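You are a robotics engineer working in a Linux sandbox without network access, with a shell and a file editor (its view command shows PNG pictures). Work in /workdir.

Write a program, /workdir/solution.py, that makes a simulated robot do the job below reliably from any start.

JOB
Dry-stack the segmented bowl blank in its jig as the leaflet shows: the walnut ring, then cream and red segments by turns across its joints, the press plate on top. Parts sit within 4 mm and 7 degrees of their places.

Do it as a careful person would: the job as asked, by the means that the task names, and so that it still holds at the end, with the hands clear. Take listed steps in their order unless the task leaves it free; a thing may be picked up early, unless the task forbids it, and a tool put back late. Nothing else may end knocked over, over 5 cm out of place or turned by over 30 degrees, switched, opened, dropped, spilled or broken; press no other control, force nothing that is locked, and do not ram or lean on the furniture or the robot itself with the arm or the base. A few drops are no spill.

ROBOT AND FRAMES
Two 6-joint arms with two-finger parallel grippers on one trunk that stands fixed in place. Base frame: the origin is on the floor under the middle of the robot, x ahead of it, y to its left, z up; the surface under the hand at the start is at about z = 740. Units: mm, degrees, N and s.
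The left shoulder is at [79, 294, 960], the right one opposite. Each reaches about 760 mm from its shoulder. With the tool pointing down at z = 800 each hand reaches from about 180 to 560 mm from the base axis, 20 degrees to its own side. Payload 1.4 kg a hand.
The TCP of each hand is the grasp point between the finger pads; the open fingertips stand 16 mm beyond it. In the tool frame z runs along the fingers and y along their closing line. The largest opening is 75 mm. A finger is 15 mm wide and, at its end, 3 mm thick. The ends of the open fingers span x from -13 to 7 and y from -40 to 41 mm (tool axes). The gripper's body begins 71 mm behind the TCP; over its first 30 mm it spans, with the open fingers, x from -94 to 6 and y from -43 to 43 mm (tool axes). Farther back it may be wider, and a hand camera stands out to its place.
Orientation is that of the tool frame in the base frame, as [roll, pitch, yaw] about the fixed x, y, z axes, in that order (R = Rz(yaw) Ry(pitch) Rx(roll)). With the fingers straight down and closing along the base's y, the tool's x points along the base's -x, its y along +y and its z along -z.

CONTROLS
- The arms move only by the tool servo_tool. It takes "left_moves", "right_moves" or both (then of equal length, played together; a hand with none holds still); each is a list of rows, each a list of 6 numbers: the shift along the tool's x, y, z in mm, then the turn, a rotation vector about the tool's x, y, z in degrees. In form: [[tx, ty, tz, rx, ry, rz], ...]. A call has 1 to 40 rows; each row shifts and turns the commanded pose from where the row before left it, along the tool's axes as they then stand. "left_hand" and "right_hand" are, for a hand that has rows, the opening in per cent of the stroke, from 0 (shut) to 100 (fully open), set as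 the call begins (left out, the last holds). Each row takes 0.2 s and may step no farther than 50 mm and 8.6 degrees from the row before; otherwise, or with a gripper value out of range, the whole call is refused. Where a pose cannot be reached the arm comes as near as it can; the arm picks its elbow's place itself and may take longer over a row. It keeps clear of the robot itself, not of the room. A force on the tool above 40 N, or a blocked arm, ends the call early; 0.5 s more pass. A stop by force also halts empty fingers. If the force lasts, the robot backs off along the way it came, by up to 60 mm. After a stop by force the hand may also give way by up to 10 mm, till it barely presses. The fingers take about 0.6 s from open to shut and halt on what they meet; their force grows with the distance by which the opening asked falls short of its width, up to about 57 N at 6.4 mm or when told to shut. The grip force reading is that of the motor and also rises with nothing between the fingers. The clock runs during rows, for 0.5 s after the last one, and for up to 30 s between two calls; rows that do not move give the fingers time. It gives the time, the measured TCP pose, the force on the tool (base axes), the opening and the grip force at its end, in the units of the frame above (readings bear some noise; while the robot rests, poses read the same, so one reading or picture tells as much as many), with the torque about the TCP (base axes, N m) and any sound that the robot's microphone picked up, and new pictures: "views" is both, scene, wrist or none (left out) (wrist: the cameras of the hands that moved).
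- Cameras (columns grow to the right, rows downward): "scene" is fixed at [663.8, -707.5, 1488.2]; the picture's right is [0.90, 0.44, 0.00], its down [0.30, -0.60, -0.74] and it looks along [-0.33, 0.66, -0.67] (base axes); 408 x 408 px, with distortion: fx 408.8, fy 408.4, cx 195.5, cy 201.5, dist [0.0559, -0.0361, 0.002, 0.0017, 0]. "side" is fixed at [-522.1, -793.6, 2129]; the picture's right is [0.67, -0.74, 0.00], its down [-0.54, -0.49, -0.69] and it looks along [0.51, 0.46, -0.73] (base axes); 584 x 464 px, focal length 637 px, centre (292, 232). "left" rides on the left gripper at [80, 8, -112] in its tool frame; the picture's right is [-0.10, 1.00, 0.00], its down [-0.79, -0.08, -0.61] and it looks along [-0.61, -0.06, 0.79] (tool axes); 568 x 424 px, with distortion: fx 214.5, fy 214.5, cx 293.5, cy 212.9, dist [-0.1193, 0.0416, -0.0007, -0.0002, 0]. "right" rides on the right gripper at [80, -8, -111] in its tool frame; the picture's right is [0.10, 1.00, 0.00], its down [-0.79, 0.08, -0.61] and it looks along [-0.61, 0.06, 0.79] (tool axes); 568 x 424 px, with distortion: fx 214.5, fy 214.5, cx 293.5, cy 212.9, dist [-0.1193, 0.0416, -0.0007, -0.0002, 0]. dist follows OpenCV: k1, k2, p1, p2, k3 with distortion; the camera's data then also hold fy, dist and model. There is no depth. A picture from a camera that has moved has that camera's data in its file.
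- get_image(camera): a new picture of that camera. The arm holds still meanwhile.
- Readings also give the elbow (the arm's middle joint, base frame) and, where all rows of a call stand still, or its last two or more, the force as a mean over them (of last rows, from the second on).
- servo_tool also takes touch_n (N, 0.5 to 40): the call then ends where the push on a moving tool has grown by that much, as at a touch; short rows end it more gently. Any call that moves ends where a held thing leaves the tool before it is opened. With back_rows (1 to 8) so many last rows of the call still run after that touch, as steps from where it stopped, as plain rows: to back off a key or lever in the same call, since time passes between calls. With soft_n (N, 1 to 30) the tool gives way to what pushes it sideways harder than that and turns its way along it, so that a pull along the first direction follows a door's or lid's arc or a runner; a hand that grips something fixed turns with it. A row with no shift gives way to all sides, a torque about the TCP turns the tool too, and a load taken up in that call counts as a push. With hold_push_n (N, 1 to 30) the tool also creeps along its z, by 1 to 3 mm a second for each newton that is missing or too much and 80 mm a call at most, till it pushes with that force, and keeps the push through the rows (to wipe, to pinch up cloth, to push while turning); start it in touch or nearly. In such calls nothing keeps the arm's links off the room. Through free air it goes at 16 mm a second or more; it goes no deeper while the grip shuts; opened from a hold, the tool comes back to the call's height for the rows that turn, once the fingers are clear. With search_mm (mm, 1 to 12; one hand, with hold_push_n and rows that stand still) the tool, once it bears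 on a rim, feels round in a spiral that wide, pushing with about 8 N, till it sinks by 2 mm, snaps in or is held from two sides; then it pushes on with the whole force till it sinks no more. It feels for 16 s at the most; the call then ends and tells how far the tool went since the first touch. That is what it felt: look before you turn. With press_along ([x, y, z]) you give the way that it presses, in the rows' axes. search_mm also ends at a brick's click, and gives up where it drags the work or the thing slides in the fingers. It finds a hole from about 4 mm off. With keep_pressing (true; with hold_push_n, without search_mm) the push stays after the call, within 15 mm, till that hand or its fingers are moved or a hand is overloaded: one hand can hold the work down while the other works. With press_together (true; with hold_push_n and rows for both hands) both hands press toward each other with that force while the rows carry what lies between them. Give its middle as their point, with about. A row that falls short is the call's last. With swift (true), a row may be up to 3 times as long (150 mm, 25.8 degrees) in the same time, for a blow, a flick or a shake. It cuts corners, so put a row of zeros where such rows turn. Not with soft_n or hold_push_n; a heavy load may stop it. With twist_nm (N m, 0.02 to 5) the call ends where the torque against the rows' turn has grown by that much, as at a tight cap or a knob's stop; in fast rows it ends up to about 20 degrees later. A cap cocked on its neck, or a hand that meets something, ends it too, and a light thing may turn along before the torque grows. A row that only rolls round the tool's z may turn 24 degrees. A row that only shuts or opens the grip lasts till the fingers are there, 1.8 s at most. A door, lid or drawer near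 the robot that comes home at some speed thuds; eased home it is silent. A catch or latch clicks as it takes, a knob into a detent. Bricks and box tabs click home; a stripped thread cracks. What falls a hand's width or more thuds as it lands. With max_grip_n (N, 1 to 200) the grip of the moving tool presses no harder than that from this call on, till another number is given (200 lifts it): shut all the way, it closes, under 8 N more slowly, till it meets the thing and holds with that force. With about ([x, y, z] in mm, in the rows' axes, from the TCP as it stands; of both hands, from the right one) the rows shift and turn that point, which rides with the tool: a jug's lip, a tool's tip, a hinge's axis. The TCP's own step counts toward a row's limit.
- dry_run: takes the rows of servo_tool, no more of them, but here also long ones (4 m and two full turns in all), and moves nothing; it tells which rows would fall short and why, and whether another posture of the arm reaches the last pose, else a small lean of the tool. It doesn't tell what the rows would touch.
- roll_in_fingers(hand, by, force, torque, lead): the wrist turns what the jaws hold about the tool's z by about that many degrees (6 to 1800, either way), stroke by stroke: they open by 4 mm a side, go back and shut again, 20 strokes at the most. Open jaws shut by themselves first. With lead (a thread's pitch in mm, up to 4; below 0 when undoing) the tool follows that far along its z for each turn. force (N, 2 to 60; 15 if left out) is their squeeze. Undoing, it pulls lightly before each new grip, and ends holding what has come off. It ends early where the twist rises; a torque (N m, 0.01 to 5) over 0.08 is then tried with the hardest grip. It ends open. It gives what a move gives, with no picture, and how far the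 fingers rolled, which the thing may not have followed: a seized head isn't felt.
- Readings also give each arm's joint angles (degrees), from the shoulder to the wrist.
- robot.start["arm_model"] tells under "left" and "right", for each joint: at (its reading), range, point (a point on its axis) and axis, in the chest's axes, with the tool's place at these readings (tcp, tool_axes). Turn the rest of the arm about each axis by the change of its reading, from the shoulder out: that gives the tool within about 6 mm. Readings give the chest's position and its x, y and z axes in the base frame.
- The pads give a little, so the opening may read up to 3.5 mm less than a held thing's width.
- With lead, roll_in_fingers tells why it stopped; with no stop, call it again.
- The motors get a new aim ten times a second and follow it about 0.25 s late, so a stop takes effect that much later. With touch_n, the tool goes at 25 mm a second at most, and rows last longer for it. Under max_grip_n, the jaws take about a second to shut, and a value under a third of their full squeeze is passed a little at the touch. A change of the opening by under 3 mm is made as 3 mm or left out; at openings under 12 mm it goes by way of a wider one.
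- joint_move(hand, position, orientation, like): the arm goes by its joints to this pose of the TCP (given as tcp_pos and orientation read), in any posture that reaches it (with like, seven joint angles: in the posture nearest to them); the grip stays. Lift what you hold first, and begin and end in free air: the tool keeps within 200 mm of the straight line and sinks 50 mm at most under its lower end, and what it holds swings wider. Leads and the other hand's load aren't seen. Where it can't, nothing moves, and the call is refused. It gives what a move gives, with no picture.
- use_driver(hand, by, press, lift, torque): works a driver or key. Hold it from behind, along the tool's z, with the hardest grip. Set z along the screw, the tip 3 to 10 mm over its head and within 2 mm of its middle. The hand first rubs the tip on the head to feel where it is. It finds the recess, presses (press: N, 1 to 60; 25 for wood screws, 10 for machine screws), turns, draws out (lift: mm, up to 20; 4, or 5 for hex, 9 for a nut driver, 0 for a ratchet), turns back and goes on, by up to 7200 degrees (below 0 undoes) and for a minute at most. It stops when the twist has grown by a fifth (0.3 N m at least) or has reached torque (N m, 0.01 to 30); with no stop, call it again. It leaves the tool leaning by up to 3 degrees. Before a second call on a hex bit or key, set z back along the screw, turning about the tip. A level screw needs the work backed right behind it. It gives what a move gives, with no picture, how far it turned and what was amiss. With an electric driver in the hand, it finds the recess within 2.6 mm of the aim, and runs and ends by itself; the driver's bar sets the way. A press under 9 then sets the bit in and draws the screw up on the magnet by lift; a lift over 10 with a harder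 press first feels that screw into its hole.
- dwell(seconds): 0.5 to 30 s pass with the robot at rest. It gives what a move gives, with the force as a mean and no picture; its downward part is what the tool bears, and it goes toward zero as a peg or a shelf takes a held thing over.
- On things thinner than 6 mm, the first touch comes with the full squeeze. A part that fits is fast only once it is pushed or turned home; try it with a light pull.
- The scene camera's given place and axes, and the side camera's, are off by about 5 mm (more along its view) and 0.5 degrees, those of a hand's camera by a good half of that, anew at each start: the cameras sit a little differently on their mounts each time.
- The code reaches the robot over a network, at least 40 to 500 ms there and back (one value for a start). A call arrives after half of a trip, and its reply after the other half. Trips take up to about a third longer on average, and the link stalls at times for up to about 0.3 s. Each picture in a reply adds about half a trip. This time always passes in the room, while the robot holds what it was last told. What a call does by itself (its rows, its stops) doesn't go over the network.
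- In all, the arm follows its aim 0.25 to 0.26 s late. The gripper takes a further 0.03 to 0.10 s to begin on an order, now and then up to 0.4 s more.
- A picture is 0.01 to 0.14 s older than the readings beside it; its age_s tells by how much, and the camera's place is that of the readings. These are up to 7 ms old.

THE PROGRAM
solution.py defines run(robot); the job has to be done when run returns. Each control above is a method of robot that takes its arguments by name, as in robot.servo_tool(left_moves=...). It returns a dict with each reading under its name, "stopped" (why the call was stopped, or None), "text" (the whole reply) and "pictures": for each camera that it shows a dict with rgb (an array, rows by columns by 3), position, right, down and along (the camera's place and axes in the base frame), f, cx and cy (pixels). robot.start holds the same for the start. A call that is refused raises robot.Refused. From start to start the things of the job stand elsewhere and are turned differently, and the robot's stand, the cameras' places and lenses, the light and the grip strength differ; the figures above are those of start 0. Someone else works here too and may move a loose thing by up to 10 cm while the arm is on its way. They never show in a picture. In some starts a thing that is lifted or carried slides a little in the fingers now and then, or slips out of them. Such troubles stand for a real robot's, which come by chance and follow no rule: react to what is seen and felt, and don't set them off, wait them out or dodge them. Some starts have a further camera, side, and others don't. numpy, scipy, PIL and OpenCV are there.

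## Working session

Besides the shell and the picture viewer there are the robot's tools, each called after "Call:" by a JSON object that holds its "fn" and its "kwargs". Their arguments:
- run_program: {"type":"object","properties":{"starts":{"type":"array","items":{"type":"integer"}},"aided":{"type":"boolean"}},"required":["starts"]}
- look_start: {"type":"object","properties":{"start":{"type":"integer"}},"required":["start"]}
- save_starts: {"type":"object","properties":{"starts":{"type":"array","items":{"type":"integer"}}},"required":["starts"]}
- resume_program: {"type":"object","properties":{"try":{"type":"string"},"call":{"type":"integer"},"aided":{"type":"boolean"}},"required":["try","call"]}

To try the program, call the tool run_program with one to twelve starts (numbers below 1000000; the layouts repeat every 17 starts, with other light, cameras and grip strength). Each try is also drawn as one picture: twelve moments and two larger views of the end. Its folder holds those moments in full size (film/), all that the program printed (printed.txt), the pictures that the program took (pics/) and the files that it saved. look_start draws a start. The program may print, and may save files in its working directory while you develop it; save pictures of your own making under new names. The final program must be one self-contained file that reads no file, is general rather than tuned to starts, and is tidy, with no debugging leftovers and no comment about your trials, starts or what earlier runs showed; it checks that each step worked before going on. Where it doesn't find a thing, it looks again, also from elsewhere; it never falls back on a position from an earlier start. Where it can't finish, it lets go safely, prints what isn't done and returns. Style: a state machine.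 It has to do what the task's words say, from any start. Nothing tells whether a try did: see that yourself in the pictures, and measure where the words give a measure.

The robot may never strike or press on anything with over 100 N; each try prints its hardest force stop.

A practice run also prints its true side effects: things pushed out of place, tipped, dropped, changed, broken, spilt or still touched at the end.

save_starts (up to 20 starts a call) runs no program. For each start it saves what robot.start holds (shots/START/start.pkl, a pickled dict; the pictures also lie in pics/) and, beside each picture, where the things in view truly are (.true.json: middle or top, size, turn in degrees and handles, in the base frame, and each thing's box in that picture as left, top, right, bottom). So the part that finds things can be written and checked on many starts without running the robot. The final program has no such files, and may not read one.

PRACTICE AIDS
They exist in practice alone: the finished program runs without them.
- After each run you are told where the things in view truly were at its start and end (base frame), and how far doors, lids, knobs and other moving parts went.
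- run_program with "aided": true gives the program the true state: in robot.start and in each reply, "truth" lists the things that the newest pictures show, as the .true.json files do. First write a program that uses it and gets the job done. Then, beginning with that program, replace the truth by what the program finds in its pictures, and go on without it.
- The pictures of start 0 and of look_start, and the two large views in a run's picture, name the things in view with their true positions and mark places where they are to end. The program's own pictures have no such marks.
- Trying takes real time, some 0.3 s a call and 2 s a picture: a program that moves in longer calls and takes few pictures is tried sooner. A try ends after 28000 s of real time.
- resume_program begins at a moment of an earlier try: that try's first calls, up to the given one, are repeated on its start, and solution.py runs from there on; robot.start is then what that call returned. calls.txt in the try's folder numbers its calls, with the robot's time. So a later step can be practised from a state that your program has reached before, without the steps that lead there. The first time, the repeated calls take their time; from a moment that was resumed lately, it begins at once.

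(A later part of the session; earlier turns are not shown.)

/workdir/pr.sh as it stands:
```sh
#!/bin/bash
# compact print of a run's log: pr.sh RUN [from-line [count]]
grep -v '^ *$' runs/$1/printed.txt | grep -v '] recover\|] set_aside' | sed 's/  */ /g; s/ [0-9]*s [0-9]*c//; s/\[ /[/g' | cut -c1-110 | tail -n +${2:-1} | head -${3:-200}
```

Call:
{"fn": "run_program", "kwargs": {"starts": [13,9,15,16,10,1], "aided": true}}

```text
start 13: the program ran to its end; ended at 1836 s after 1004 calls; force stops 0; side effects: none; picture: runs/017_start13/film.png
truly, at the start (base frame, mm): ring jig middle [504.0, 32.0, 779.0], turned -78.0 degrees; walnut segment middle [347.0, 233.0, 758.0], turned -48.0 degrees; walnut segment middle [377.0, 375.0, 758.0], turned -96.0 degrees; walnut segment middle [374.0, 440.0, 758.0], turned -95.0 degrees; walnut segment middle [415.0, 229.0, 758.0], turned 36.0 degrees; walnut segment middle [422.0, 343.0, 758.0], turned -94.0 degrees; walnut segment middle [435.0, 423.0, 758.0], turned 83.0 degrees; walnut segment middle [475.0, 245.0, 758.0], turned -93.0 degrees; walnut segment middle [547.0, 212.0, 758.0], turned -69.0 degrees; maple segment middle [369.0, -232.0, 758.0], turned -63.0 degrees; padauk segment middle [354.0, -309.0, 758.0], turned 158.0 degrees; maple segment middle [459.0, -206.0, 758.0], turned -84.0 degrees; padauk segment middle [469.0, -279.0, 758.0], turned -131.0 degrees; maple segment middle [523.0, -206.0, 758.0], turned -96.0 degrees; padauk segment middle [465.0, -413.0, 749.0], turned -68.0 degrees; maple segment middle [587.0, -206.0, 758.0], turned -95.0 degrees
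truly, at the end (base frame, mm): ring jig middle [454.0, 76.0, 779.0], turned -78.0 degrees; walnut segment middle [409.0, 67.0, 775.0], turned -77.0 degrees; walnut segment middle [429.0, 38.0, 775.0], turned -33.0 degrees; walnut segment middle [499.0, 87.0, 775.0], turned 103.0 degrees; walnut segment middle [414.0, 101.0, 775.0], turned -122.0 degrees; walnut segment middle [478.0, 116.0, 775.0], turned 148.0 degrees; walnut segment middle [493.0, 52.0, 775.0], turned 57.0 degrees; walnut segment middle [443.0, 121.0, 775.0], turned -167.0 degrees; walnut segment middle [464.0, 31.0, 775.0], turned 12.0 degrees; maple segment middle [484.0, 31.0, 793.0], turned 35.0 degrees; padauk segment middle [464.0, 129.0, 793.0], turned 170.0 degrees; maple segment middle [423.0, 121.0, 793.0], turned -145.0 degrees; padauk segment middle [402.0, 86.0, 793.0], turned -101.0 degrees; maple segment middle [498.0, 108.0, 793.0], turned 125.0 degrees; padauk segment middle [445.0, 23.0, 793.0], turned -10.0 degrees; maple segment middle [409.0, 46.0, 793.0], turned -55.0 degrees

start 9: the program ran to its end; ended at 468 s after 244 calls; force stops 0; side effects: none; picture: runs/017_start9/film.png
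truly, at the start (base frame, mm): ring jig middle [316.0, 142.0, 779.0], turned 67.0 degrees; walnut segment middle [193.0, 368.0, 758.0], turned -151.0 degrees; walnut segment middle [230.0, 448.0, 758.0], turned -95.0 degrees; walnut segment middle [214.0, 509.0, 758.0], turned -171.0 degrees; walnut segment middle [290.0, 358.0, 758.0], turned -94.0 degrees; walnut segment middle [290.0, 448.0, 758.0], turned -87.0 degrees; walnut segment middle [294.0, 559.0, 758.0], turned 79.0 degrees; walnut segment middle [335.0, 399.0, 758.0], turned 108.0 degrees; walnut segment middle [396.0, 401.0, 758.0], turned -33.0 degrees; maple segment middle [198.0, -111.0, 758.0], turned -99.0 degrees; padauk segment middle [184.0, -198.0, 756.0], turned 34.0 degrees; maple segment middle [301.0, -53.0, 758.0], turned -82.0 degrees; padauk segment middle [318.0, -194.0, 758.0], turned -97.0 degrees; maple segment middle [365.0, -51.0, 758.0], turned -94.0 degrees; padauk segment middle [369.0, -155.0, 758.0], turned -87.0 degrees; maple segment middle [431.0, -31.0, 758.0], turned -127.0 degrees
truly, at the end (base frame, mm): ring jig middle [316.0, 142.0, 779.0], turned 67.0 degrees; walnut segment middle [193.0, 368.0, 758.0], turned -151.0 degrees; walnut segment middle [333.0, 185.0, 775.0], turned 158.0 degrees; walnut segment middle [359.0, 157.0, 775.0], turned 113.0 degrees; walnut segment middle [321.0, 410.0, 758.0], turned -96.0 degrees; walnut segment middle [274.0, 161.0, 775.0], turned -113.0 degrees; walnut segment middle [294.0, 559.0, 758.0], turned 79.0 degrees; walnut segment middle [298.0, 185.0, 775.0], turned -158.0 degrees; walnut segment middle [274.0, 123.0, 775.0], turned -67.0 degrees; maple segment middle [198.0, -111.0, 758.0], turned -99.0 degrees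; padauk segment middle [184.0, -198.0, 756.0], turned 34.0 degrees; maple segment middle [301.0, -53.0, 758.0], turned -82.0 degrees; padauk segment middle [318.0, -194.0, 758.0], turned -97.0 degrees; maple segment middle [365.0, -51.0, 758.0], turned -94.0 degrees; padauk segment middle [369.0, -155.0, 758.0], turned -87.0 degrees; maple segment middle [431.0, -31.0, 758.0], turned -127.0 degrees

start 15: the program ran to its end; ended at 1394 s after 757 calls; force stops 0; side effects: none; picture: runs/017_start15/film.png
truly, at the start (base frame, mm): ring jig middle [332.0, 98.0, 779.0], turned 81.0 degrees; walnut segment middle [189.0, 325.0, 758.0], turned 29.0 degrees; walnut segment middle [224.0, 436.0, 758.0], turned -99.0 degrees; walnut segment middle [230.0, 526.0, 758.0], turned -92.0 degrees; walnut segment middle [291.0, 376.0, 758.0], turned 111.0 degrees; walnut segment middle [305.0, 445.0, 758.0], turned 77.0 degrees; walnut segment middle [285.0, 549.0, 758.0], turned -135.0 degrees; walnut segment middle [349.0, 373.0, 758.0], turned -95.0 degrees; walnut segment middle [405.0, 375.0, 758.0], turned -30.0 degrees; maple segment middle [198.0, -107.0, 758.0], turned 125.0 degrees; padauk segment middle [183.0, -205.0, 758.0], turned 52.0 degrees; maple segment middle [277.0, -87.0, 758.0], turned -84.0 degrees; padauk segment middle [277.0, -169.0, 758.0], turned 120.0 degrees; maple segment middle [341.0, -88.0, 758.0], turned -96.0 degrees; padauk segment middle [338.0, -224.0, 758.0], turned -115.0 degrees; maple segment middle [429.0, -134.0, 758.0], turned -137.0 degrees
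truly, at the end (base frame, mm): ring jig middle [332.0, 98.0, 779.0], turned 81.0 degrees; walnut segment middle [378.0, 91.0, 775.0], turned 81.0 degrees; walnut segment middle [370.0, 125.0, 775.0], turned 126.0 degrees; walnut segment middle [339.0, 144.0, 775.0], turned 171.0 degrees; walnut segment middle [325.0, 53.0, 775.0], turned -9.0 degrees; walnut segment middle [289.0, 106.0, 775.0], turned -99.0 degrees; walnut segment middle [359.0, 60.0, 775.0], turned 36.0 degrees; walnut segment middle [305.0, 136.0, 775.0], turned -144.0 degrees; walnut segment middle [294.0, 71.0, 775.0], turned -54.0 degrees; maple segment middle [385.0, 110.0, 793.0], turned 104.0 degrees; padauk segment middle [362.0, 143.0, 793.0], turned 149.0 degrees; maple segment middle [345.0, 46.0, 793.0], turned 13.0 degrees; padauk segment middle [305.0, 52.0, 793.0], turned -32.0 degrees; maple segment middle [280.0, 85.0, 793.0], turned -76.0 degrees; padauk segment middle [287.0, 125.0, 793.0], turned -121.0 degrees; maple segment middle [320.0, 150.0, 793.0], turned -166.0 degrees

start 16: the program ran to its end; ended at 3797 s after 1869 calls; force stops 0; side effects: none; picture: runs/017_start16/film.png
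truly, at the start (base frame, mm): ring jig middle [480.0, 22.0, 779.0], turned -90.0 degrees; walnut segment middle [369.0, 217.0, 758.0], turned -90.0 degrees; walnut segment middle [371.0, 307.0, 758.0], turned -96.0 degrees; walnut segment middle [361.0, 430.0, 758.0], turned 149.0 degrees; walnut segment middle [437.0, 195.0, 758.0], turned 66.0 degrees; walnut segment middle [431.0, 306.0, 758.0], turned -88.0 degrees; walnut segment middle [432.0, 396.0, 758.0], turned -94.0 degrees; walnut segment middle [494.0, 215.0, 758.0], turned -87.0 degrees; walnut segment middle [589.0, 184.0, 758.0], turned 13.0 degrees; maple segment middle [398.0, -217.0, 758.0], turned 22.0 degrees; padauk segment middle [395.0, -318.0, 758.0], turned 110.0 degrees; maple segment middle [456.0, -188.0, 758.0], turned -80.0 degrees; padauk segment middle [479.0, -306.0, 758.0], turned -81.0 degrees; maple segment middle [520.0, -183.0, 758.0], turned -92.0 degrees; padauk segment middle [580.0, -355.0, 753.0], turned -172.0 degrees; maple segment middle [589.0, -152.0, 758.0], turned 91.0 degrees
truly, at the end (base frame, mm): ring jig middle [455.0, 46.0, 779.0], turned -85.0 degrees; walnut segment middle [420.0, 75.0, 775.0], turned -130.0 degrees; walnut segment middle [409.0, 43.0, 775.0], turned -85.0 degrees; walnut segment middle [501.0, 51.0, 775.0], turned 96.0 degrees; walnut segment middle [492.0, 17.0, 775.0], turned 51.0 degrees; walnut segment middle [426.0, 10.0, 775.0], turned -41.0 degrees; walnut segment middle [484.0, 82.0, 775.0], turned 140.0 degrees; walnut segment middle [461.0, 0.0, 775.0], turned 6.0 degrees; maple segment middle [503.0, 72.0, 793.0], turned 118.0 degrees; padauk segment middle [440.0, -5.0, 793.0], turned -17.0 degrees; maple segment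 middle [432.0, 93.0, 793.0], turned -152.0 degrees; padauk segment middle [405.0, 63.0, 793.0], turned -107.0 degrees; maple segment middle [409.0, 21.0, 793.0], turned -62.0 degrees; padauk segment middle [507.0, 30.0, 793.0], turned 73.0 degrees; maple segment middle [481.0, -2.0, 793.0], turned 27.0 degrees; padauk segment middle [472.0, 97.0, 793.0], turned 163.0 degrees

start 10: the program ran to its end; ended at 3729 s after 1794 calls; force stops 0; side effects: none; picture: runs/017_start10/film.png
truly, at the start (base frame, mm): ring jig middle [452.0, 3.0, 779.0], turned 104.0 degrees; walnut segment middle [299.0, 167.0, 754.0], turned -162.0 degrees; walnut segment middle [352.0, 300.0, 758.0], turned 55.0 degrees; walnut segment middle [312.0, 404.0, 758.0], turned -83.0 degrees; walnut segment middle [388.0, 230.0, 758.0], turned -89.0 degrees; walnut segment middle [402.0, 334.0, 758.0], turned -78.0 degrees; walnut segment middle [375.0, 461.0, 758.0], turned 157.0 degrees; walnut segment middle [452.0, 236.0, 758.0], turned -81.0 degrees; walnut segment middle [557.0, 215.0, 758.0], turned -105.0 degrees; maple segment middle [325.0, -221.0, 758.0], turned -156.0 degrees; padauk segment middle [317.0, -384.0, 753.0], turned 171.0 degrees; maple segment middle [409.0, -206.0, 758.0], turned -84.0 degrees; padauk segment middle [409.0, -310.0, 758.0], turned -90.0 degrees; maple segment middle [473.0, -206.0, 758.0], turned -96.0 degrees; padauk segment middle [441.0, -412.0, 749.0], turned 74.0 degrees; maple segment middle [554.0, -246.0, 758.0], turned -69.0 degrees
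truly, at the end (base frame, mm): ring jig middle [437.0, 19.0, 779.0], turned 107.0 degrees; walnut segment middle [478.0, -2.0, 775.0], turned 63.0 degrees; walnut segment middle [414.0, -20.0, 775.0], turned -28.0 degrees; walnut segment middle [392.0, 6.0, 775.0], turned -73.0 degrees; walnut segment middle [396.0, 41.0, 775.0], turned -118.0 degrees; walnut segment middle [458.0, 59.0, 775.0], turned 153.0 degrees; walnut segment middle [481.0, 33.0, 775.0], turned 108.0 degrees; walnut segment middle [423.0, 63.0, 775.0], turned -163.0 degrees; walnut segment middle [451.0, -24.0, 775.0], turned 18.0 degrees; maple segment middle [403.0, 61.0, 793.0], turned -139.0 degrees; padauk segment middle [383.0, 25.0, 793.0], turned -95.0 degrees; maple segment middle [471.0, -22.0, 793.0], turned 38.0 degrees; padauk segment middle [432.0, -35.0, 793.0], turned -5.0 degrees; maple segment middle [396.0, -16.0, 793.0], turned -50.0 degrees; padauk segment middle [490.0, 14.0, 793.0], turned 85.0 degrees; maple segment middle [479.0, 54.0, 793.0], turned 130.0 degrees

start 1: the program ran to its end; ended at 1703 s after 964 calls; force stops 0; side effects: none; picture: runs/017_start1/film.png
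truly, at the start (base frame, mm): ring jig middle [401.0, 99.0, 779.0], turned 15.0 degrees; walnut segment middle [210.0, 308.0, 752.0], turned -108.0 degrees; walnut segment middle [266.0, 390.0, 758.0], turned -78.0 degrees; walnut segment middle [278.0, 513.0, 758.0], turned -176.0 degrees; walnut segment middle [341.0, 298.0, 758.0], turned -93.0 degrees; walnut segment middle [339.0, 388.0, 758.0], turned -86.0 degrees; walnut segment middle [373.0, 481.0, 758.0], turned 91.0 degrees; walnut segment middle [396.0, 327.0, 758.0], turned -67.0 degrees; walnut segment middle [459.0, 338.0, 758.0], turned -44.0 degrees; maple segment middle [295.0, -139.0, 758.0], turned 96.0 degrees; padauk segment middle [256.0, -215.0, 758.0], turned 27.0 degrees; maple segment middle [359.0, -106.0, 758.0], turned -84.0 degrees; padauk segment middle [354.0, -182.0, 758.0], turned 127.0 degrees; maple segment middle [423.0, -106.0, 758.0], turned -96.0 degrees; padauk segment middle [428.0, -182.0, 758.0], turned 36.0 degrees; maple segment middle [500.0, -68.0, 758.0], turned -92.0 degrees
truly, at the end (base frame, mm): ring jig middle [401.0, 99.0, 779.0], turned 15.0 degrees; walnut segment middle [413.0, 54.0, 775.0], turned -165.0 degrees; walnut segment middle [357.0, 87.0, 775.0], turned -76.0 degrees; walnut segment middle [389.0, 144.0, 775.0], turned -166.0 degrees; walnut segment middle [424.0, 139.0, 775.0], turned 150.0 degrees; walnut segment middle [442.0, 76.0, 775.0], turned 60.0 degrees; walnut segment middle [362.0, 122.0, 775.0], turned -120.0 degrees; walnut segment middle [446.0, 111.0, 775.0], turned 105.0 degrees; walnut segment middle [378.0, 59.0, 775.0], turned -29.0 degrees; maple segment middle [443.0, 133.0, 793.0], turned 128.0 degrees; padauk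 segment middle [455.0, 94.0, 793.0], turned 83.0 degrees; maple segment middle [434.0, 57.0, 793.0], turned 38.0 degrees; padauk segment middle [349.0, 104.0, 793.0], turned -97.0 degrees; maple segment middle [359.0, 64.0, 793.0], turned -53.0 degrees; padauk segment middle [395.0, 45.0, 793.0], turned -7.0 degrees; maple segment middle [368.0, 142.0, 793.0], turned -142.0 degrees
```

```bash
cd /workdir; pkill -f 'while true; do date'; tail -12 /tmp/mon.txt; echo ---9; ./pr.sh 017_start9; echo ---13; ./pr.sh 017_start13
```

```text
04:39:31
Mem:            3984         982        2915          13         323        3002
  RSS %CPU CMD
04:41:31
Mem:            3984         701        3098          13         421        3282
  RSS %CPU CMD
---9
[29] calibrate 
[55] survey [('walnut', 8), ('cream', 4), ('red', 4), ('plate', 1)] merit 0.79
[55] plan walnut [335.3 399.1 758.1] tilt 2 left cost 1.2 lean 0 -> jig [-32.5 32.5 9. ]
[84] inspect miss [-1. 0.7 0.1 -0.2] se [-1.2 1.9]
[84] plan walnut [287.9 445.9 758.1] tilt 1 left cost 1.2 lean 0 -> jig [-45.9 0. 9. ]
[119] inspect miss [1.3 0.4 0. -0.6] se [-1.4 2.1]
[119] plan walnut [396.7 401.5 758.1] tilt 1 left cost 1.2 lean 0 -> jig [-32.5 -32.5 9. ]
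[158] inspect miss [-1.1 0.1 -0. -0.1] se [-1.2 2. ]
[158] plan walnut [228.4 447.3 758.1] tilt 1 left cost 1.2 lean 0 -> jig [0. 45.9 9. ]
[189] inspect miss [0.8 0.3 0. -0.4] se [-1.1 1.7]
[189] plan walnut [214. 507.4 758.1] tilt 0 left cost 1.2 lean 0 -> jig [32.5 32.5 9. ]
[228] inspect miss [1.8 -0.3 0.1 -0.2] se [-0.8 1.3]
[228] plan walnut [287.3 356.4 758.1] tilt 1 left cost 1.2 lean 0 -> jig [45.9 0. 9. ]
grip: the fingers do not hold the walnut part
[244] verify walnut worst [2. 0.1 0.1 0.6]
Traceback (most recent call last):
 File "solution.py", line 2067, in run
 try: job.run()
 ~~~~~~~^^
 File "solution.py", line 1614, in run
 state = state()
 File "solution.py", line 2042, in state
 try: return f()
 ~^^
 File "solution.py", line 1695, in verify
 site.find_seated(views)
 ~~~~~~~~~~~~~~~~^^^^^^^
 File "solution.py", line 1394, in find_seated
 self.parts += [part] * (part.merit > FAIR and self.in_a_place(part))
 ~~~~~~~^~~~~~~~~~~~~~~~~~~~~~~~~~~~~~~~~~~~~~~~~~~~~~~
TypeError: can't multiply sequence by non-int of type 'numpy.bool'
---13
[28] calibrate 
[53] survey [('walnut', 8), ('cream', 4), ('red', 4), ('plate', 1)] merit 0.86
[53] plan walnut [415. 228.5 758.2] tilt 0 left cost 1.3 lean 0 -> jig [-32.5 32.5 9. ]
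[83] inspect miss [-1.3 0.2 -0.1 -0.3] se [-1.4 2.2]
[83] plan walnut [346.2 232.7 758.2] tilt 1 left cost 1.3 lean 0 -> jig [-45.9 -0. 9. ]
[118] inspect miss [0.9 0.5 -0. 0.6] se [-1. 1.5]
[118] plan walnut [475.4 245. 758.2] tilt 1 left cost 1.4 lean 0 -> jig [-0. 45.9 9. ]
[155] inspect miss [0.8 0.8 0. 0.9] se [-1.2 1.9]
[155] plan walnut [378.4 377.7 758.2] tilt 0 left cost 1.8 lean 0 -> jig [-32.5 -32.5 9. ]
[187] inspect miss [-0.5 0.9 -0. 0. ] se [-1.1 1.7]
[187] plan walnut [424.2 344.7 758.2] tilt 1 left cost 2.0 lean 0 -> jig [32.5 32.5 9. ]
[241] inspect miss [0.1 0.7 -0. 0.3] se [-1. 1.5]
[241] plan walnut [375.2 442. 758.2] tilt 1 left cost 2.9 lean 10 -> jig [45.9 0. 9. ]
[290] inspect miss [0.8 0.2 0. -0.7] se [-0.9 1.4]
[290] plan walnut [437.2 425.5 758.2] tilt 2 left cost 2.3 lean 0 -> jig [32.5 -32.5 9. ]
[333] inspect miss [0.6 -0.7 -0. -0.8] se [-0.1 0.2]
[333] plan walnut [548.1 212.6 758.2] tilt 1 left cost 3.2 lean 10 -> jig [0. -45.9 9. ]
[369] inspect miss [0.2 0.8 0. -0.4] se [-1.4 2.3]
[376] verify cream worst [2.1 0.2 0.1 1.4]
[376] plan cream [587.4 -206.1 758.2] tilt 3 right cost 2.3 lean 10 -> jig [-49.4 -20.5 27. ]
[413] inspect miss [-0.5 0.4 0.8 -0.2] se [1.7 -2.6]
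[421] verify cream worst [2.1 0.1 0.2 1.4]
[421] plan cream [523.3 -206. 758.2] tilt 3 right cost 1.2 lean 0 -> spot [364. -17. 749.2]
[438] plan cream [367.4 -16.7 753.2] tilt 0 left cost 1.7 lean 10 -> jig [49.4 20.5 27. ]
[468] inspect miss [-0.1 0.5 -0.1 0.3] se [-0.2 0.4]
[468] plan cream [458.5 -205.6 758.2] tilt 2 right cost 0.9 lean 0 -> spot [364. -17. 749.2]
[487] plan cream [364.6 -16.4 752.6] tilt 0 left cost 0.5 lean 0 -> jig [-20.5 49.4 27. ]
[526] inspect miss [2.1 -0.6 -0. 0.5] se [-0.7 1. ]
[526] plan cream [365.7 -235.9 758.2] tilt 2 right cost 1.4 lean 0 -> spot [364. -17. 749.2]
[545] plan cream [363.8 -15.3 752.9] tilt 0 left cost 1.1 lean 0 -> jig [20.5 -49.4 27. ]
[578] inspect miss [1.5 -0.3 -0. 0.8] se [-0.6 0.9]
[585] verify red worst [2.1 0.2 0.3 1.5]
[585] plan red [467.9 -415.7 749.2] tilt 2 right cost 2.5 lean 10 -> jig [-20.5 -49.4 27. ]
fit_segment: the part does not go down into its place
[664] survey [('walnut', 8), ('cream', 4), ('red', 4), ('plate', 1)] merit 0.86
[664] plan red [473.3 -420.4 749.2] tilt 2 right cost 2.5 lean 10 -> jig [-20.5 -49.4 27. ]
[710] inspect miss [-2.1 -0.3 -0.1 -0.6] se [-2.5 4.1]
[710] plan red [469.6 -280.3 758.2] tilt 4 right cost 4.1 lean 10 -> jig [-49.4 20.5 27. ]
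[751] inspect miss [0.8 -0.4 -0.2 -0.1] se [-1.2 1.9]
[758] verify cream worst [8.9 0.4 0.5 1.5]
[758] plan cream [493. 34.8 793.6] tilt 0 left cost 1.8 lean 0 -> jig [20.5 -49.4 27. ]
[791] inspect miss [0.7 1. -0. -0.4] se [-0.3 0.4]
[798] verify cream worst [2.8 0.1 0.2 1.5]
[798] plan cream [410.1 44.3 792.9] tilt 0 left cost 1.5 lean 0 -> jig [-49.4 -20.5 27. ]
[839] inspect miss [0.2 0.4 0.1 0.1] se [-0. 0.1]
[846] verify red worst [2.1 0.2 0.2 1.5]
[846] plan red [354.2 -311.2 758.2] tilt 1 right cost 1.1 lean 0 -> spot [364. -17. 749.2]
[863] plan red [365.8 -18. 748.3] tilt 1 left cost 1.2 lean 0 -> jig [20.5 49.4 27. ]
[909] inspect miss [-0.9 0.1 0. 0.3] se [-1.2 1.8]
[909] plan red [587. -343.6 758.2] tilt 1 right cost 3.3 lean 20 -> spot [334. -44. 749.2]
[926] plan red [334.4 -44.6 746.8] tilt 1 left cost 2.0 lean 0 -> jig [49.4 -20.5 27. ]
[966] inspect miss [-1.3 1. -0. 0. ] se [-1. 1.5]
[974] verify plate worst [2.1 0.2 0.3 1.5]
[974] plan plate [594. 379.8 749.2] tilt 1 left cost 2.4 lean 20 -> jig [0. 0. 36.]
[992] fit_plate 
[996] inspect miss [0.4 0.2 -0.5 0.1] se [0. 0.]
[1003] verify None worst [2.1 0.9 0.3 1.5]
The blank is stacked and the press plate is on.
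[1004] finish 
```

```bash
cd /workdir && for s in 15 1; do echo ---$s; ./pr.sh 017_start$s | grep -v 'plan.*-> jig' | sed 's/inspect miss/i/' | paste -sd' ' | cut -c1-2600; done; echo ---16; ./pr.sh 017_start16 | sed 's/inspect miss/i/; s/ -> / /; s/cost //; s/lean /L/; s/tilt /T/'
```

```text
---15
[28] calibrate  [53] survey [('walnut', 8), ('cream', 4), ('red', 4), ('plate', 1)] merit 0.77 [81] i [-0.1 -0.3 -0.1 0.2] se [-0.1 0.2] [113] i [0.5 0.4 -0. -0.7] se [-1.1 1.7] [150] i [-1.1 -0.1 0. 0.3] se [-1.2 1.7] [178] i [0. 0.6 -0. 0.1] se [-1.5 2.3] [215] i [0.8 0.5 -0. 0.3] se [-1.5 2.2] [254] i [0.9 0.4 -0. -0.5] se [-0.6 0.9] [288] i [0.3 0.5 -0. 0.1] se [-0.5 0.8] [288] plan walnut [186.5 326.7 757.4] tilt 1 left cost 3.8 lean 20 -> spot [247. 193. 748.4] [342] i [0. 0.6 -0.2 -1. ] se [-1. 1.5] [350] verify cream worst [1.9 0.1 0.2 0.8] [384] i [1.3 0.4 -0. -0.2] se [-0.8 1.1] [428] i [-1.4 0.2 -0. -0.2] se [-1. 1.5] [428] plan cream [429.9 -133.2 757.4] tilt 0 right cost 0.7 lean 0 -> spot [289. -77. 757.4] [479] i [1.8 -0.4 -0.1 0.5] se [-0.5 0.7] [479] plan cream [196.4 -105. 757.4] tilt 1 right cost 0.5 lean 9 -> spot [247. -77. 757.4]  [486] look_for cream [198.3 -106.3 757.9] True [534] i [0.3 -0.4 -0. 0.2] se [-0.5 0.7] [541] verify red worst [1.9 0.1 0.3 0.9] [574] i [-0.9 0.2 -0.3 -0.6] se [-1.7 2.4] [607] i [-1.1 -0.8 0.2 -0. ] se [-0.4 0.7] [639] i [0.6 0.8 0.2 -0.7] se [-1.3 1.9] [639] plan red [181. -206.1 757.4] tilt 0 right cost 3.3 lean 10 -> spot [247. -77. 757.4]  [647] look_for red [182.2 -204.8 756.6] True [660] plan red [246.2 -77.8 756.9] tilt 0 right cost 1.0 lean 10 -> spot [247. -77. 757.4] [715] i [2.1 0.5 0.3 0.2] se [-1.1 1.5] [722] verify plate worst [2.1 0.2 0.2 0.9] [744] fit_plate  [748] i [-0.2 -0.3 -1. 0.2] se [0. 0.] [756] verify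 None worst [2.1 0.8 0.2 0.9] The blank is stacked and the press plate is on. [757] finish 
---1
[28] calibrate  [53] survey [('walnut', 8), ('cream', 4), ('red', 4), ('plate', 1)] merit 0.84 [81] i [-1. 0.7 -0.1 -0.2] se [-0.4 0.5] [113] i [0. -0. 0.6 0.1] se [-1.3 1.9] [120] verify walnut worst [4.1 0.2 0.3 0.3] [148] i [1.3 -0. 0.2 -0. ] se [-1.2 1.7] [178] i [1.6 0.6 0.1 -0.6] se [-0.2 0.4] [212] i [-0.4 0.5 -0. -0.4] se [-1.1 1.6] [246] i [0.4 0.4 1.2 0.2] se [-0.9 1.3] [253] verify walnut worst [1.7 0.1 0.1 1.2] [304] i [0.5 0.2 -0.2 -0.5] se [-0.9 1.3] [333] i [-0.8 1. -0. 0.3] se [-0.9 1.4] [333] plan walnut [207.9 309. 748.8] tilt 88 left cost 8.1 lean 90 -> spot [289. 172. 757.4] [384] i [0.7 0.7 -0.1 -0.3] se [-0.3 0.5] [391] verify cream worst [1.2 0.1 0.1 1. ] [434] i [1.1 -2. 2.9 -0. ] se [0.1 -0.2] [441] verify cream worst [2.7 0.2 0.1 1. ] [477] i [-1.7 0.8 -0.1 -0.2] se [-0.8 1.1] [512] i [-0.6 0.6 0.1 0.3] se [-1.1 1.6] [553] i [1.2 0.3 -0.1 -0.1] se [-1.3 1.9] [553] plan cream [500.5 -68.2 758.1] tilt 1 right cost 1.2 lean 10 -> spot [328. -5. 749.1] [614] i [1.5 0.6 -0.1 0.8] se [-0.6 0.8] [621] verify red worst [2. 0.2 0.2 1.1] [665] i [-0.5 -0.3 0.8 -0.3] se [-0.9 1.3] [672] verify red worst [1.9 0.1 0.3 1.1] [712] i [-0.7 0.9 1. -0.1] se [-0.7 1.1] [719] verify red worst [2.5 0.2 0.3 1.1] [719] plan red [471.7 -264.1 758.1] tilt 1 right cost 0.7 lean 0 -> spot [325. -5. 749.1] [776] i [-0.5 0.9 1.1 0.2] se [-0.9 1.4] [783] verify red worst [2.9 0.2 0.2 1.9] [783] plan red [409.3 155.8 792.5] tilt 0 left cost 0.8 lean 10 -> spot [274. 85. 749.1] [839] i [-1.7 -0.5 -0.4 0.4] se [-0.6 0.8] [871] i [0.8 1.1 -0.3 0.3] se [-0.8 1.1] [871] plan red [253.6 -217.6 758.1] tilt 0 right cost 1.0 lean 10 -> spot [325. -5. 749.1] [929] i [-1.2 0.8 1.4 0.2] se [-1.5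 2.1] [937] verify plate worst [2.5 0.2 0.2 1.1] [951] fit_plate  [955] i [0.4 -0.1 -0.6 0. ] se [0. 0.] [963] verify None worst [2.5 0.7 0.2 1.1] The blank is stacked and the press plate is on. [964] finish 
---16
[28] calibrate 
[54] survey [('walnut', 8), ('cream', 4), ('red', 4), ('plate', 1)] merit 0.91
[54] plan jig [482.5 19.3 765.4] T0 left 0.7 L0 spot [432.7 61.1 765.4]
[65] draw_jig [482.5 19.3] [432.7 61.1] at [454. 47.1 764.8]
[73] verify walnut worst None
[73] plan jig [457.3 45.9 765.3] T0 left 0.4 L0 spot [438. 68.9 765.3]
[86] draw_jig [457.3 45.9] [438. 68.9] at [454.1 47.5 764.6]
[93] verify walnut worst None
[93] plan jig [457.4 45.4 765.3] T0 left 0.4 L0 spot [438.1 68.3 765.3]
[106] draw_jig [457.4 45.4] [438.1 68.3] at [454.1 47. 764.6]
[113] verify walnut worst None
[113] plan walnut [370.3 219.1 757.3] T1 left 1.3 L0 jig [-32.5 32.5 9. ]
[153] i [-1.1 -0.2 -0.1 -0.1] se [-1. 1.6]
[153] plan walnut [371.3 309.8 757.3] T1 left 1.4 L0 jig [-45.9 0. 9. ]
[184] i [0.2 0.1 -0. 0.1] se [-0.5 0.8]
[184] plan jig [457.7 44.2 764.5] T0 left 0.4 L0 spot [438.4 67.1 764.5]
[194] draw_jig [457.7 44.2] [438.4 67.1] at [454.2 47.9 764.6]
[201] verify walnut worst [0.7 0. 0.1 0.5]
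[201] plan jig [457.2 46. 765.2] T0 left 0.4 L0 spot [435.5 58.5 765.2]
[212] draw_jig [457.2 46. ] [435.5 58.5] at [452.5 44.5 764.6]
[219] verify walnut worst [0.8 0.1 0.1 0.1]
[219] plan jig [457.4 46. 765.1] T0 left 0.4 L0 spot [438.1 69. 765.1]
[237] draw_jig [457.4 46. ] [438.1 69. ] at [453.6 47.1 764.9]
[244] verify walnut worst [0.8 0. 0.1 0.1]
[244] plan walnut [500.1 214. 757.3] T2 left 1.5 L0 jig [0. 45.9 9. ]
[275] i [1.4 0.8 0.1 -0.5] se [-1.7 2.6]
[275] plan jig [458.1 44. 765. ] T0 left 0.4 L0 spot [438.8 67. 765. ]
[285] draw_jig [458.1 44. ] [438.8 67. ] at [454.5 47.8 764.7]
[292] verify walnut worst [1.3 0.1 0.1 0.8]
[292] plan jig [457. 45.7 765.3] T0 left 0.4 L0 spot [437.7 68.7 765.3]
[304] draw_jig [457. 45.7] [437.7 68.7] at [453.9 47.4 764.5]
[311] verify walnut worst [1.3 0.1 0.1 1. ]
[311] plan jig [457. 45.4 765.2] T0 left 0.4 L0 spot [437.7 68.4 765.2]
[323] draw_jig [457. 45.4] [437.7 68.4] at [454.3 47.6 764.5]
[330] verify walnut worst [1.3 0.1 0.1 0.8]
[330] plan walnut [434.1 307.7 757.3] T2 left 2.0 L0 jig [-32.5 -32.5 9. ]
[363] i [-0.6 0.6 0.1 -0.2] se [-1.1 1.8]
[363] plan jig [457.1 43.3 764.9] T0 left 0.4 L0 spot [437.8 66.3 764.9]
[374] draw_jig [457.1 43.3] [437.8 66.3] at [454. 47.9 764.3]
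[381] verify walnut worst [1.4 0.1 0.1 1. ]
[381] plan jig [457. 46. 765.1] T0 left 0.4 L0 spot [435.3 58.5 765.1]
[392] draw_jig [457. 46.] [435.3 58.5] at [452.6 45.1 764.7]
[399] verify walnut worst [1.5 0.1 0.1 0.8]
[399] plan jig [457.1 46.1 765.1] T0 left 0.4 L0 spot [435.4 58.6 765.1]
[412] draw_jig [457.1 46.1] [435.4 58.6] at [452.2 44.1 764.6]
[419] verify walnut worst [1.4 0.1 0.1 0.8]
[419] plan walnut [435.7 397.8 757.3] T2 left 2.5 L10 jig [32.5 32.5 9. ]
[466] i [0.6 0.4 0.1 -0.3] se [-1.5 2.5]
[466] plan jig [457.4 44.5 764.7] T0 left 0.4 L0 spot [438.1 67.5 764.7]
[480] draw_jig [457.4 44.5] [438.1 67.5] at [453.8 47.4 764.8]
[487] verify walnut worst [1.6 0.1 0.1 0.6]
[487] plan jig [456.9 45.7 765. ] T0 left 0.4 L0 spot [435.3 58.2 765. ]
[498] draw_jig [456.9 45.7] [435.3 58.2] at [452.4 44.5 764.6]
[505] verify walnut worst [1.6 0.1 0.1 0.8]
[505] plan jig [457.2 45.9 765.1] T0 left 0.4 L0 spot [437.9 68.9 765.1]
[516] draw_jig [457.2 45.9] [437.9 68.9] at [453.9 47.5 764.5]
[523] verify walnut worst [1.5 0.1 0.1 0.6]
[523] plan walnut [361.2 433.7 757.3] T1 left 3.2 L10 jig [45.9 0. 9. ]
[567] i [0.8 0.1 0. -0.3] se [-1.2 2. ]
[567] plan jig [457. 44.7 764.6] T0 left 0.4 L0 spot [437.8 67.7 764.6]
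[577] draw_jig [457. 44.7] [437.8 67.7] at [453.7 47.3 764.5]
[584] verify walnut worst [1. 0.1 0.1 0.7]
[584] plan jig [456.9 45.7 765.1] T0 left 0.4 L0 spot [435.3 58.2 765.1]
[595] draw_jig [456.9 45.7] [435.3 58.2] at [452.7 45.1 764.5]
[602] verify walnut worst [1. 0.1 0.1 0.7]
[602] plan jig [456.9 45.5 765.4] T0 left 0.4 L0 spot [435.2 58. 765.4]
[614] draw_jig [456.9 45.5] [435.2 58. ] at [452.5 44.7 764.4]
[621] verify walnut worst [0.9 0.1 0.1 0.7]
[621] plan walnut [439.9 192.9 757.3] T1 left 3.1 L0 jig [32.5 -32.5 9. ]
[664] i [0.9 -0.7 -0.5 0.1] se [0.6 -0.9]
[671] verify walnut worst [1.3 0.1 0.2 0.7]
[671] plan jig [457.1 45.9 765.3] T0 left 0.4 L0 spot [435.4 58.4 765.3]
[682] draw_jig [457.1 45.9] [435.4 58.4] at [452.8 45.5 764.8]
[689] verify walnut worst [1.5 0.1 0.2 0.9]
[689] plan jig [456.6 45.8 764.7] T0 left 0.4 L0 spot [434.9 58.3 764.7]
[701] draw_jig [456.6 45.8] [434.9 58.3] at [451.9 44.4 764.6]
[708] verify walnut worst [1.4 0.1 0.1 1. ]
[708] plan jig [456.7 46. 765.2] T0 left 0.4 L0 spot [435. 58.5 765.2]
[719] draw_jig [456.7 46. ] [435. 58.5] at [452.4 44.9 764.5]
[726] verify walnut worst [1.5 0.1 0.2 0.7]
[726] plan walnut [591.5 185. 757.3] T1 left 6.0 L20 jig [0. -45.9 9. ]
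[768] i [-0.3 0.1 -0.1 0.4] se [-1.9 3.4]
[775] verify cream worst [1.9 0.2 0.1 0.7]
[775] plan jig [457.1 45.7 765. ] T0 left 0.4 L0 spot [437.8 68.7 765. ]
[790] draw_jig [457.1 45.7] [437.8 68.7] at [453.3 47.3 764.5]
[797] verify cream worst [1.2 0.1 0.1 0.8]
[797] plan jig [457.3 46.1 765. ] T0 left 0.4 L0 spot [435.6 58.6 765. ]
[808] draw_jig [457.3 46.1] [435.6 58.6] at [453. 44.7 764.6]
[815] verify cream worst [1.3 0.1 0.1 1. ]
[815] plan jig [457.1 45.8 765.4] T0 left 0.4 L0 spot [437.8 68.8 765.4]
[827] draw_jig [457.1 45.8] [437.8 68.8] at [454.1 48. 764.7]
[834] verify cream worst [1.6 0.1 0.1 0.9]
[834] plan cream [522.5 -181.1 757.3] T1 right 0.6 L0 jig [-49.4 -20.5 27. ]
[879] i [-0.8 -0.9 -0.1 -0.4] se [-1.1 1.7]
[879] plan jig [457.4 45.2 765.2] T0 left 0.4 L0 spot [438.1 68.2 765.2]
[893] draw_jig [457.4 45.2] [438.1 68.2] at [454.2 47.5 764.4]
[900] verify cream worst [1.7 0.1 0.1 0.5]
[900] plan jig [457.1 46.2 765. ] T0 left 0.4 L0 spot [435.5 58.7 765. ]
[911] draw_jig [457.1 46.2] [435.5 58.7] at [452.7 44.9 764.8]
[918] verify cream worst [1.6 0.1 0.2 0.5]
[918] plan jig [457.2 46.2 765.2] T0 left 0.4 L0 spot [435.5 58.7 765.2]
[932] draw_jig [457.2 46.2] [435.5 58.7] at [452.1 43.9 764.6]
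[939] verify cream worst [1.7 0.1 0.1 0.5]
[939] plan cream [400.8 -219.9 757.3] T0 right 3.1 L10 jig [20.5 -49.4 27. ]
fit_segment: the part does not go down into its place
[1015] survey [('walnut', 8), ('cream', 4), ('red', 4), ('plate', 1)] merit 0.91
[1015] plan jig [456.9 43.5 764.8] T0 left 0.4 L0 spot [437.7 66.5 764.8]
[1025] draw_jig [456.9 43.5] [437.7 66.5] at [453.6 47.2 764.5]
[1032] verify cream worst [1.6 0.2 0.1 0.5]
[1032] plan jig [457.1 45.9 765.3] T0 left 0.4 L0 spot [435.5 58.4 765.3]
[1043] draw_jig [457.1 45.9] [435.5 58.4] at [452.3 44.9 764.7]
[1050] verify cream worst [1.7 0.1 0.1 0.6]
[1050] plan jig [457. 46. 765.1] T0 left 0.4 L0 spot [435.4 58.5 765.1]
[1063] draw_jig [457. 46.] [435.4 58.5] at [451.6 43.5 764.5]
[1070] verify cream worst [1.7 0.1 0.1 0.6]
[1070] plan cream [353.9 -30.8 748.3] T1 left 2.0 L10 jig [49.4 20.5 27. ]
[1104] i [0.7 -0.8 -0. 0.9] se [-1.7 2.8]
[1104] plan cream [454.5 -189.6 757.3] T1 right 3.2 L10 jig [20.5 -49.4 27. ]
[1156] i [-2.1 -0.4 1.8 -0.1] se [-1.9 2.8]
[1163] verify cream worst [3.1 0.1 0.2 0.7]
[1163] plan jig [457.1 45.1 765. ] T0 left 0.4 L0 spot [437.8 68.1 765. ]
[1174] draw_jig [457.1 45.1] [437.8 68.1] at [454.3 48.1 764.6]
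[1181] verify cream worst [2.8 0.2 0.2 0.8]
[1181] plan jig [456.9 45.9 765.1] T0 left 0.4 L0 spot [435.3 58.4 765.1]
[1194] draw_jig [456.9 45.9] [435.3 58.4] at [452. 44.2 764.6]
[1201] verify cream worst [2.8 0.2 0.3 0.7]
[1201] plan jig [457.2 45.9 765.2] T0 left 0.4 L0 spot [437.9 68.9 765.2]
[1212] draw_jig [457.2 45.9] [437.9 68.9] at [453.7 48.3 764.5]
[1219] verify cream worst [2.8 0.2 0.3 0.8]
[1219] plan cream [483.9 0.3 791.9] T0 left 2.9 L20 jig [-20.5 49.4 27. ]
[1258] i [0.4 -0.1 1.2 -0.1] se [-0.4 0.6]
[1265] verify cream worst [1.7 0.1 0.3 0.7]
[1265] plan cream [589.3 -151.9 757.3] T1 right 6.4 L20 spot [328. 34. 748.3]
[1286] plan jig [456.9 46.3 765.2] T0 left 0.4 L0 spot [441.9 72.3 765.2]
[1297] draw_jig [456.9 46.3] [441.9 72.3] at [454.3 48.3 764.8]
[1304] verify cream worst [2.3 0.1 0.2 0.7]
[1304] plan jig [456.7 46.3 765. ] T0 left 0.4 L0 spot [441.7 72.2 765. ]
[1315] draw_jig [456.7 46.3] [441.7 72.2] at [453.6 47.9 764.6]
[1322] verify cream worst [1.9 0.1 0.3 0.7]
[1322] plan jig [456.7 45.7 765.5] T0 left 0.4 L0 spot [441.7 71.7 765.5]
[1333] draw_jig [456.7 45.7] [441.7 71.7] at [454.8 48.6 764.8]
[1340] verify cream worst [2.1 0.1 0.3 0.7]
[1340] plan cream [328.1 33.9 747.9] T0 left 2.5 L10 jig [20.5 -49.4 27. ]
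[1372] i [-0.2 0.2 0.9 0.2] se [-0.3 0.5]
[1379] verify red worst [2.1 0.1 0.3 0.7]
[1379] plan red [395.5 -317.7 757.3] T1 right 1.1 L0 jig [-20.5 -49.4 27. ]
[1428] i [-0.2 0.2 1.2 -0.2] se [-1. 1.5]
[1435] verify red worst [2.1 0.2 0.3 0.7]
[1435] plan jig [457.1 45.3 765.1] T0 left 0.4 L0 spot [437.8 68.3 765.1]
[1451] draw_jig [457.1 45.3] [437.8 68.3] at [453.4 47.4 764.4]
[1458] verify red worst [2.1 0.1 0.3 1. ]
[1458] plan jig [456.9 46.2 765.3] T0 left 0.4 L0 spot [435.3 58.7 765.3]
[1469] draw_jig [456.9 46.2] [435.3 58.7] at [452. 45.4 764.6]
[1476] verify red worst [2.1 0.1 0.3 1.1]
[1476] plan jig [456.5 45.7 765.3] T0 left 0.4 L0 spot [434.9 58.2 765.3]
[1489] draw_jig [456.5 45.7] [434.9 58.2] at [451.9 44.5 765. ]
[1496] verify red worst [2.1 0.1 0.3 1.1]
[1496] plan red [480.1 -305.2 757.3] T2 right 2.1 L10 jig [-49.4 20.5 27. ]
[1528] i [0.9 -0.2 0.8 0. ] se [-1.4 2.1]
[1535] verify red worst [2.1 0.1 0.2 0.7]
[1535] plan jig [457.2 44.7 765.2] T0 left 0.4 L0 spot [438. 67.7 765.2]
[1546] draw_jig [457.2 44.7] [438. 67.7] at [453.9 47.6 764.7]
[1553] verify red worst [2.1 0.2 0.3 0.7]
[1553] plan jig [456.3 45.7 765.5] T0 left 0.4 L0 spot [434.6 58.2 765.5]
[1564] draw_jig [456.3 45.7] [434.6 58.2] at [452.4 44.6 764.5]
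[1571] verify red worst [2.1 0.2 0.3 0.7]
[1571] plan jig [456.7 46. 765.7] T0 left 0.4 L0 spot [435.1 58.5 765.7]
[1587] draw_jig [456.7 46. ] [435.1 58.5] at [451.5 44. 764.6]
[1594] verify red worst [2.1 0.2 0.3 0.7]
[1594] plan red [593.8 -281.6 757.3] T1 right 4.2 L0 spot [328. 34. 748.3]
[1614] plan jig [456.8 46. 765.6] T0 left 0.4 L0 spot [441.8 72. 765.6]
[1625] draw_jig [456.8 46. ] [441.8 72. ] at [453.8 48.2 764.6]
[1632] verify red worst [2.1 0.2 0.3 0.7]
[1632] plan jig [456.6 46.2 765.5] T0 left 0.4 L0 spot [441.6 72.2 765.5]
[1644] draw_jig [456.6 46.2] [441.6 72.2] at [453.6 48. 764.8]
[1651] verify red worst [2.1 0.2 0.3 0.7]
[1651] plan jig [456.5 45.7 765.3] T0 left 0.4 L0 spot [441.5 71.7 765.3]
[1662] draw_jig [456.5 45.7] [441.5 71.7] at [454.7 48.4 764.6]
[1669] verify red worst [2.1 0.2 0.3 0.7]
[1669] plan red [328.6 34.6 745.9] T0 left 1.4 L0 jig [20.5 49.4 27. ]
[1705] i [-0.4 -0.1 -0.2 0. ] se [-1.5 2.4]
[1705] plan red [579.9 -356.5 750. ] T21 right 6.9 L20 spot [328. 34. 748.3]
[1723] plan jig [457.8 45.4 764.9] T0 left 0.4 L0 spot [442.8 71.3 764.9]
[1735] draw_jig [457.8 45.4] [442.8 71.3] at [454.6 48.8 764.5]
[1742] verify red worst [2.1 0.2 0.3 0.7]
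[1742] plan jig [456.2 45.6 765.3] T0 left 0.4 L0 spot [441.2 71.6 765.3]
[1753] draw_jig [456.2 45.6] [441.2 71.6] at [454.1 48.6 764.5]
[1760] verify red worst [2.1 0.2 0.3 0.7]
[1760] plan jig [456.5 45.8 765.4] T0 left 0.4 L0 spot [441.5 71.7 765.4]
[1773] draw_jig [456.5 45.8] [441.5 71.7] at [454.1 48.4 764.6]
[1780] verify red worst [2.1 0.2 0.3 0.7]
[1780] plan red [327.5 34.1 746.3] T1 left 3.0 L10 jig [49.4 -20.5 27. ]
[1828] i [0.7 0.8 -0.1 0.1] se [-1.6 2.5]
[1836] verify plate worst [2.1 0.2 0.2 0.7]
[1836] plan plate [559.8 380.5 748.3] T1 left 0.7 L0 jig [0. -0. 36.]
[1858] fit_plate 
[1861] i [0.3 0.1 -0.8 0.2] se [0. 0.]
[1868] verify None worst [2.1 1. 0.2 0.7]
The blank is stacked and the press plate is on.
[1869] finish 
```

```bash
cd /workdir && cat aim0.py an1.py; ./pr.sh 017_start10 | grep -v 'jig \[4[0-9][0-9]\|draw_jig\|verify\|-> jig' | sed 's/inspect miss/i/' | paste -sd' ' | cut -c1-2000;  ./pr.sh 017_start10 | grep draw_jig | head -4
```

```text
from dev import *
import os
rows=[]
for name in sorted(os.listdir('runs')):
    if name[:3] not in sys.argv[1:] or not os.path.exists(f'runs/{name}/log.pkl'): continue
    R=Run(name)
    for e in R.views:
        if e['state'] not in('fit_segment',) or not e['truth']: continue
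        B=R.after(e,'take_aim')
        if not B or B['hold'] is None or B['part'] is None: continue
        T=e['tool']; k=B['parts'][B['part']][0]; P=T@B['hold']; t=tnear(e,k,P[:3,3]); J=tnear(e,'jig',T[:3,3])
        if not(t and J) or np.linalg.norm(t['centre']-P[:3,3])>12: continue
        J=tpose(J); J=J@turn(-45*round(step_between(B['jig'],J)[5]/45)*Z)
        tr=step_between(np.eye(4),inverse(J@inverse(B['jig'])@B['goal'])@tpose(t)); be=step_between(np.eye(4),inverse(B['goal'])@P)
        G=inverse(B['hold']); s=np.sign(G[0,0]) # tool x along part x?
        lean=np.degrees(np.arctan2(G[2,0],abs(G[0,0])))  # + : camera side raised
        d=tr-be; rows.append((lean,d[0]*s,d[1],d[2],d[5],k=='walnut',int(name[-2:].strip('t')),e['n']))
rows=np.array(rows)
for w in(1,0):
  for l in range(-40,41,10):
    r=rows[(abs(rows[:,0]-l)<5)&(rows[:,5]==w)]
    if len(r): print('wal' if w else 'top',l,len(r),'mean',r[:,1:5].mean(0),'sd',r[:,1:5].std(0),'max x',np.abs(r[:,1]).max().round(1))
print(rows[np.hypot(rows[:,1],rows[:,2])>2.2].round(1))
from dev import *
R=Run(sys.argv[1]); a,b=int(sys.argv[2]),int(sys.argv[3])
last={}; B=None
for e in R.log:
    if e['type']=='call':
        h=e['kw'].get('hand') or ('left' if 'left_moves' in e['kw'] else 'right')
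        if h+'_tcp_pos' not in e['r']: continue
        side=1 if h=='left' else -1
        q=backward(side,rpose(e['r'],h)); T=R.cal[h].tool(q)
        if a<=e['n']<=b:
            m=step_between(np.eye(4),inverse(B['goal'])@T@B['hold']).round(1) if B and B['hold'] is not None else T[:3,3].round(1)
            print(e['n'],e['state'][:5],len(e['kw'].get(h+'_moves',[])),m,'dq',(q-last.get(h,q)).round(1),'Fz',round(e['r'][h+'_force'][2]),e['r']['stopped'] or '')
        last[h]=q
    elif e['type'] in('take_aim','state'):
        B=e['after']
        if a<=e['n']<=b and e['type']=='take_aim':
            V=R.entry(e['n']); k=B['parts'][B['part']][0]; t=tnear(V,k,(T@B['hold'])[:3,3]); J=tnear(V,'jig',T[:3,3]); s=''
            if t and J:
                J=tpose(J); J=J@turn(-45*round(step_between(B['jig'],J)[5]/45)*Z)
                s=step_between(np.eye(4),inverse(J@inverse(B['jig'])@B['goal'])@tpose(t))[[0,1,2,5]].round(1)
            print('   aim',step_between(np.eye(4),inverse(B['goal'])@T@B['hold']).round(1),'true',s,'q',q.round(0))
[28] calibrate  [53] survey [('walnut', 8), ('cream', 4), ('red', 4), ('plate', 1)] merit 0.86 [139] i [-0.9 0.5 -0. 0.3] se [-0.9 1.3] [177] i [1. 0.6 0.2 -0.7] se [-0.7 1. ] [284] i [-1.3 -0.1 0.1 0.2] se [-0.8 1.2] [327] survey [('walnut', 8), ('cream', 4), ('red', 4), ('plate', 1)] merit 0.86 [410] i [0.5 0.4 0.1 0.5] se [-1. 1.5] [510] i [-1.1 0.6 -0. 0.1] se [-1. 1.5] [598] i [0.2 0. -0. 0.6] se [-0.7 1.2]  [658] look_for walnut [300.5 166.7 753.5] True [696] i [-0.7 0.2 -0.1 0.2] se [-0.8 1. ] [818] i [0.6 -0.4 1.5 -0.2] se [-0. 0.] [908] i [-0.8 -0.4 -0.1 -0.5] se [-0.9 1.3] [992] i [1. 0. -0.4 0.1] se [-0.5 0.8] [1095] i [0.4 1.9 -0.1 -0.5] se [-0.6 0.9] [1150] plan cream [551.6 -247.2 758.2] tilt 1 right cost 2.4 lean 0 -> spot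 [328. -50. 749.2] [1251] i [1.2 0.2 -0. 0.4] se [-1.2 1.9] [1298] i [0.3 0.4 -0. -0.1] se [-1.3 2. ] [1404] i [-0.6 0. 0.3 -0.3] se [-0.4 0.7] [1459] i [0.4 -0.4 2. 0.1] se [-1.4 2.2] [1520] plan red [439.7 -414.5 749.2] tilt 1 right cost 2.9 lean 0 -> spot [292. -74. 749.2] [1645] i [1.3 0.3 -0.1 -0. ] se [-1.1 1.6] [1645] plan red [537.2 -370.5 749.2] tilt 1 right cost 3.3 lean 0 -> spot [325. -50. 749.2] [1759] i [1.6 1.4 0.2 0.5] se [-1.3 2. ] [1782] fit_plate  [1786] i [0.4 0.2 -0.7 -0.1] se [0. 0.] The blank is stacked and the press plate is on. [1794] finish 
[63] draw_jig [452.7 1.2] -> [414.4 33.3] at [436.2 18. 765.9]
[82] draw_jig [439.7 16.1] -> [420.4 39. ] at [437.8 18.8 765.9]
[100] draw_jig [439.5 16.4] -> [420.2 39.4] at [437.5 18.6 766.3]
[189] draw_jig [439.3 15.2] -> [416.3 34.5] at [436.2 16.2 766.2]
```

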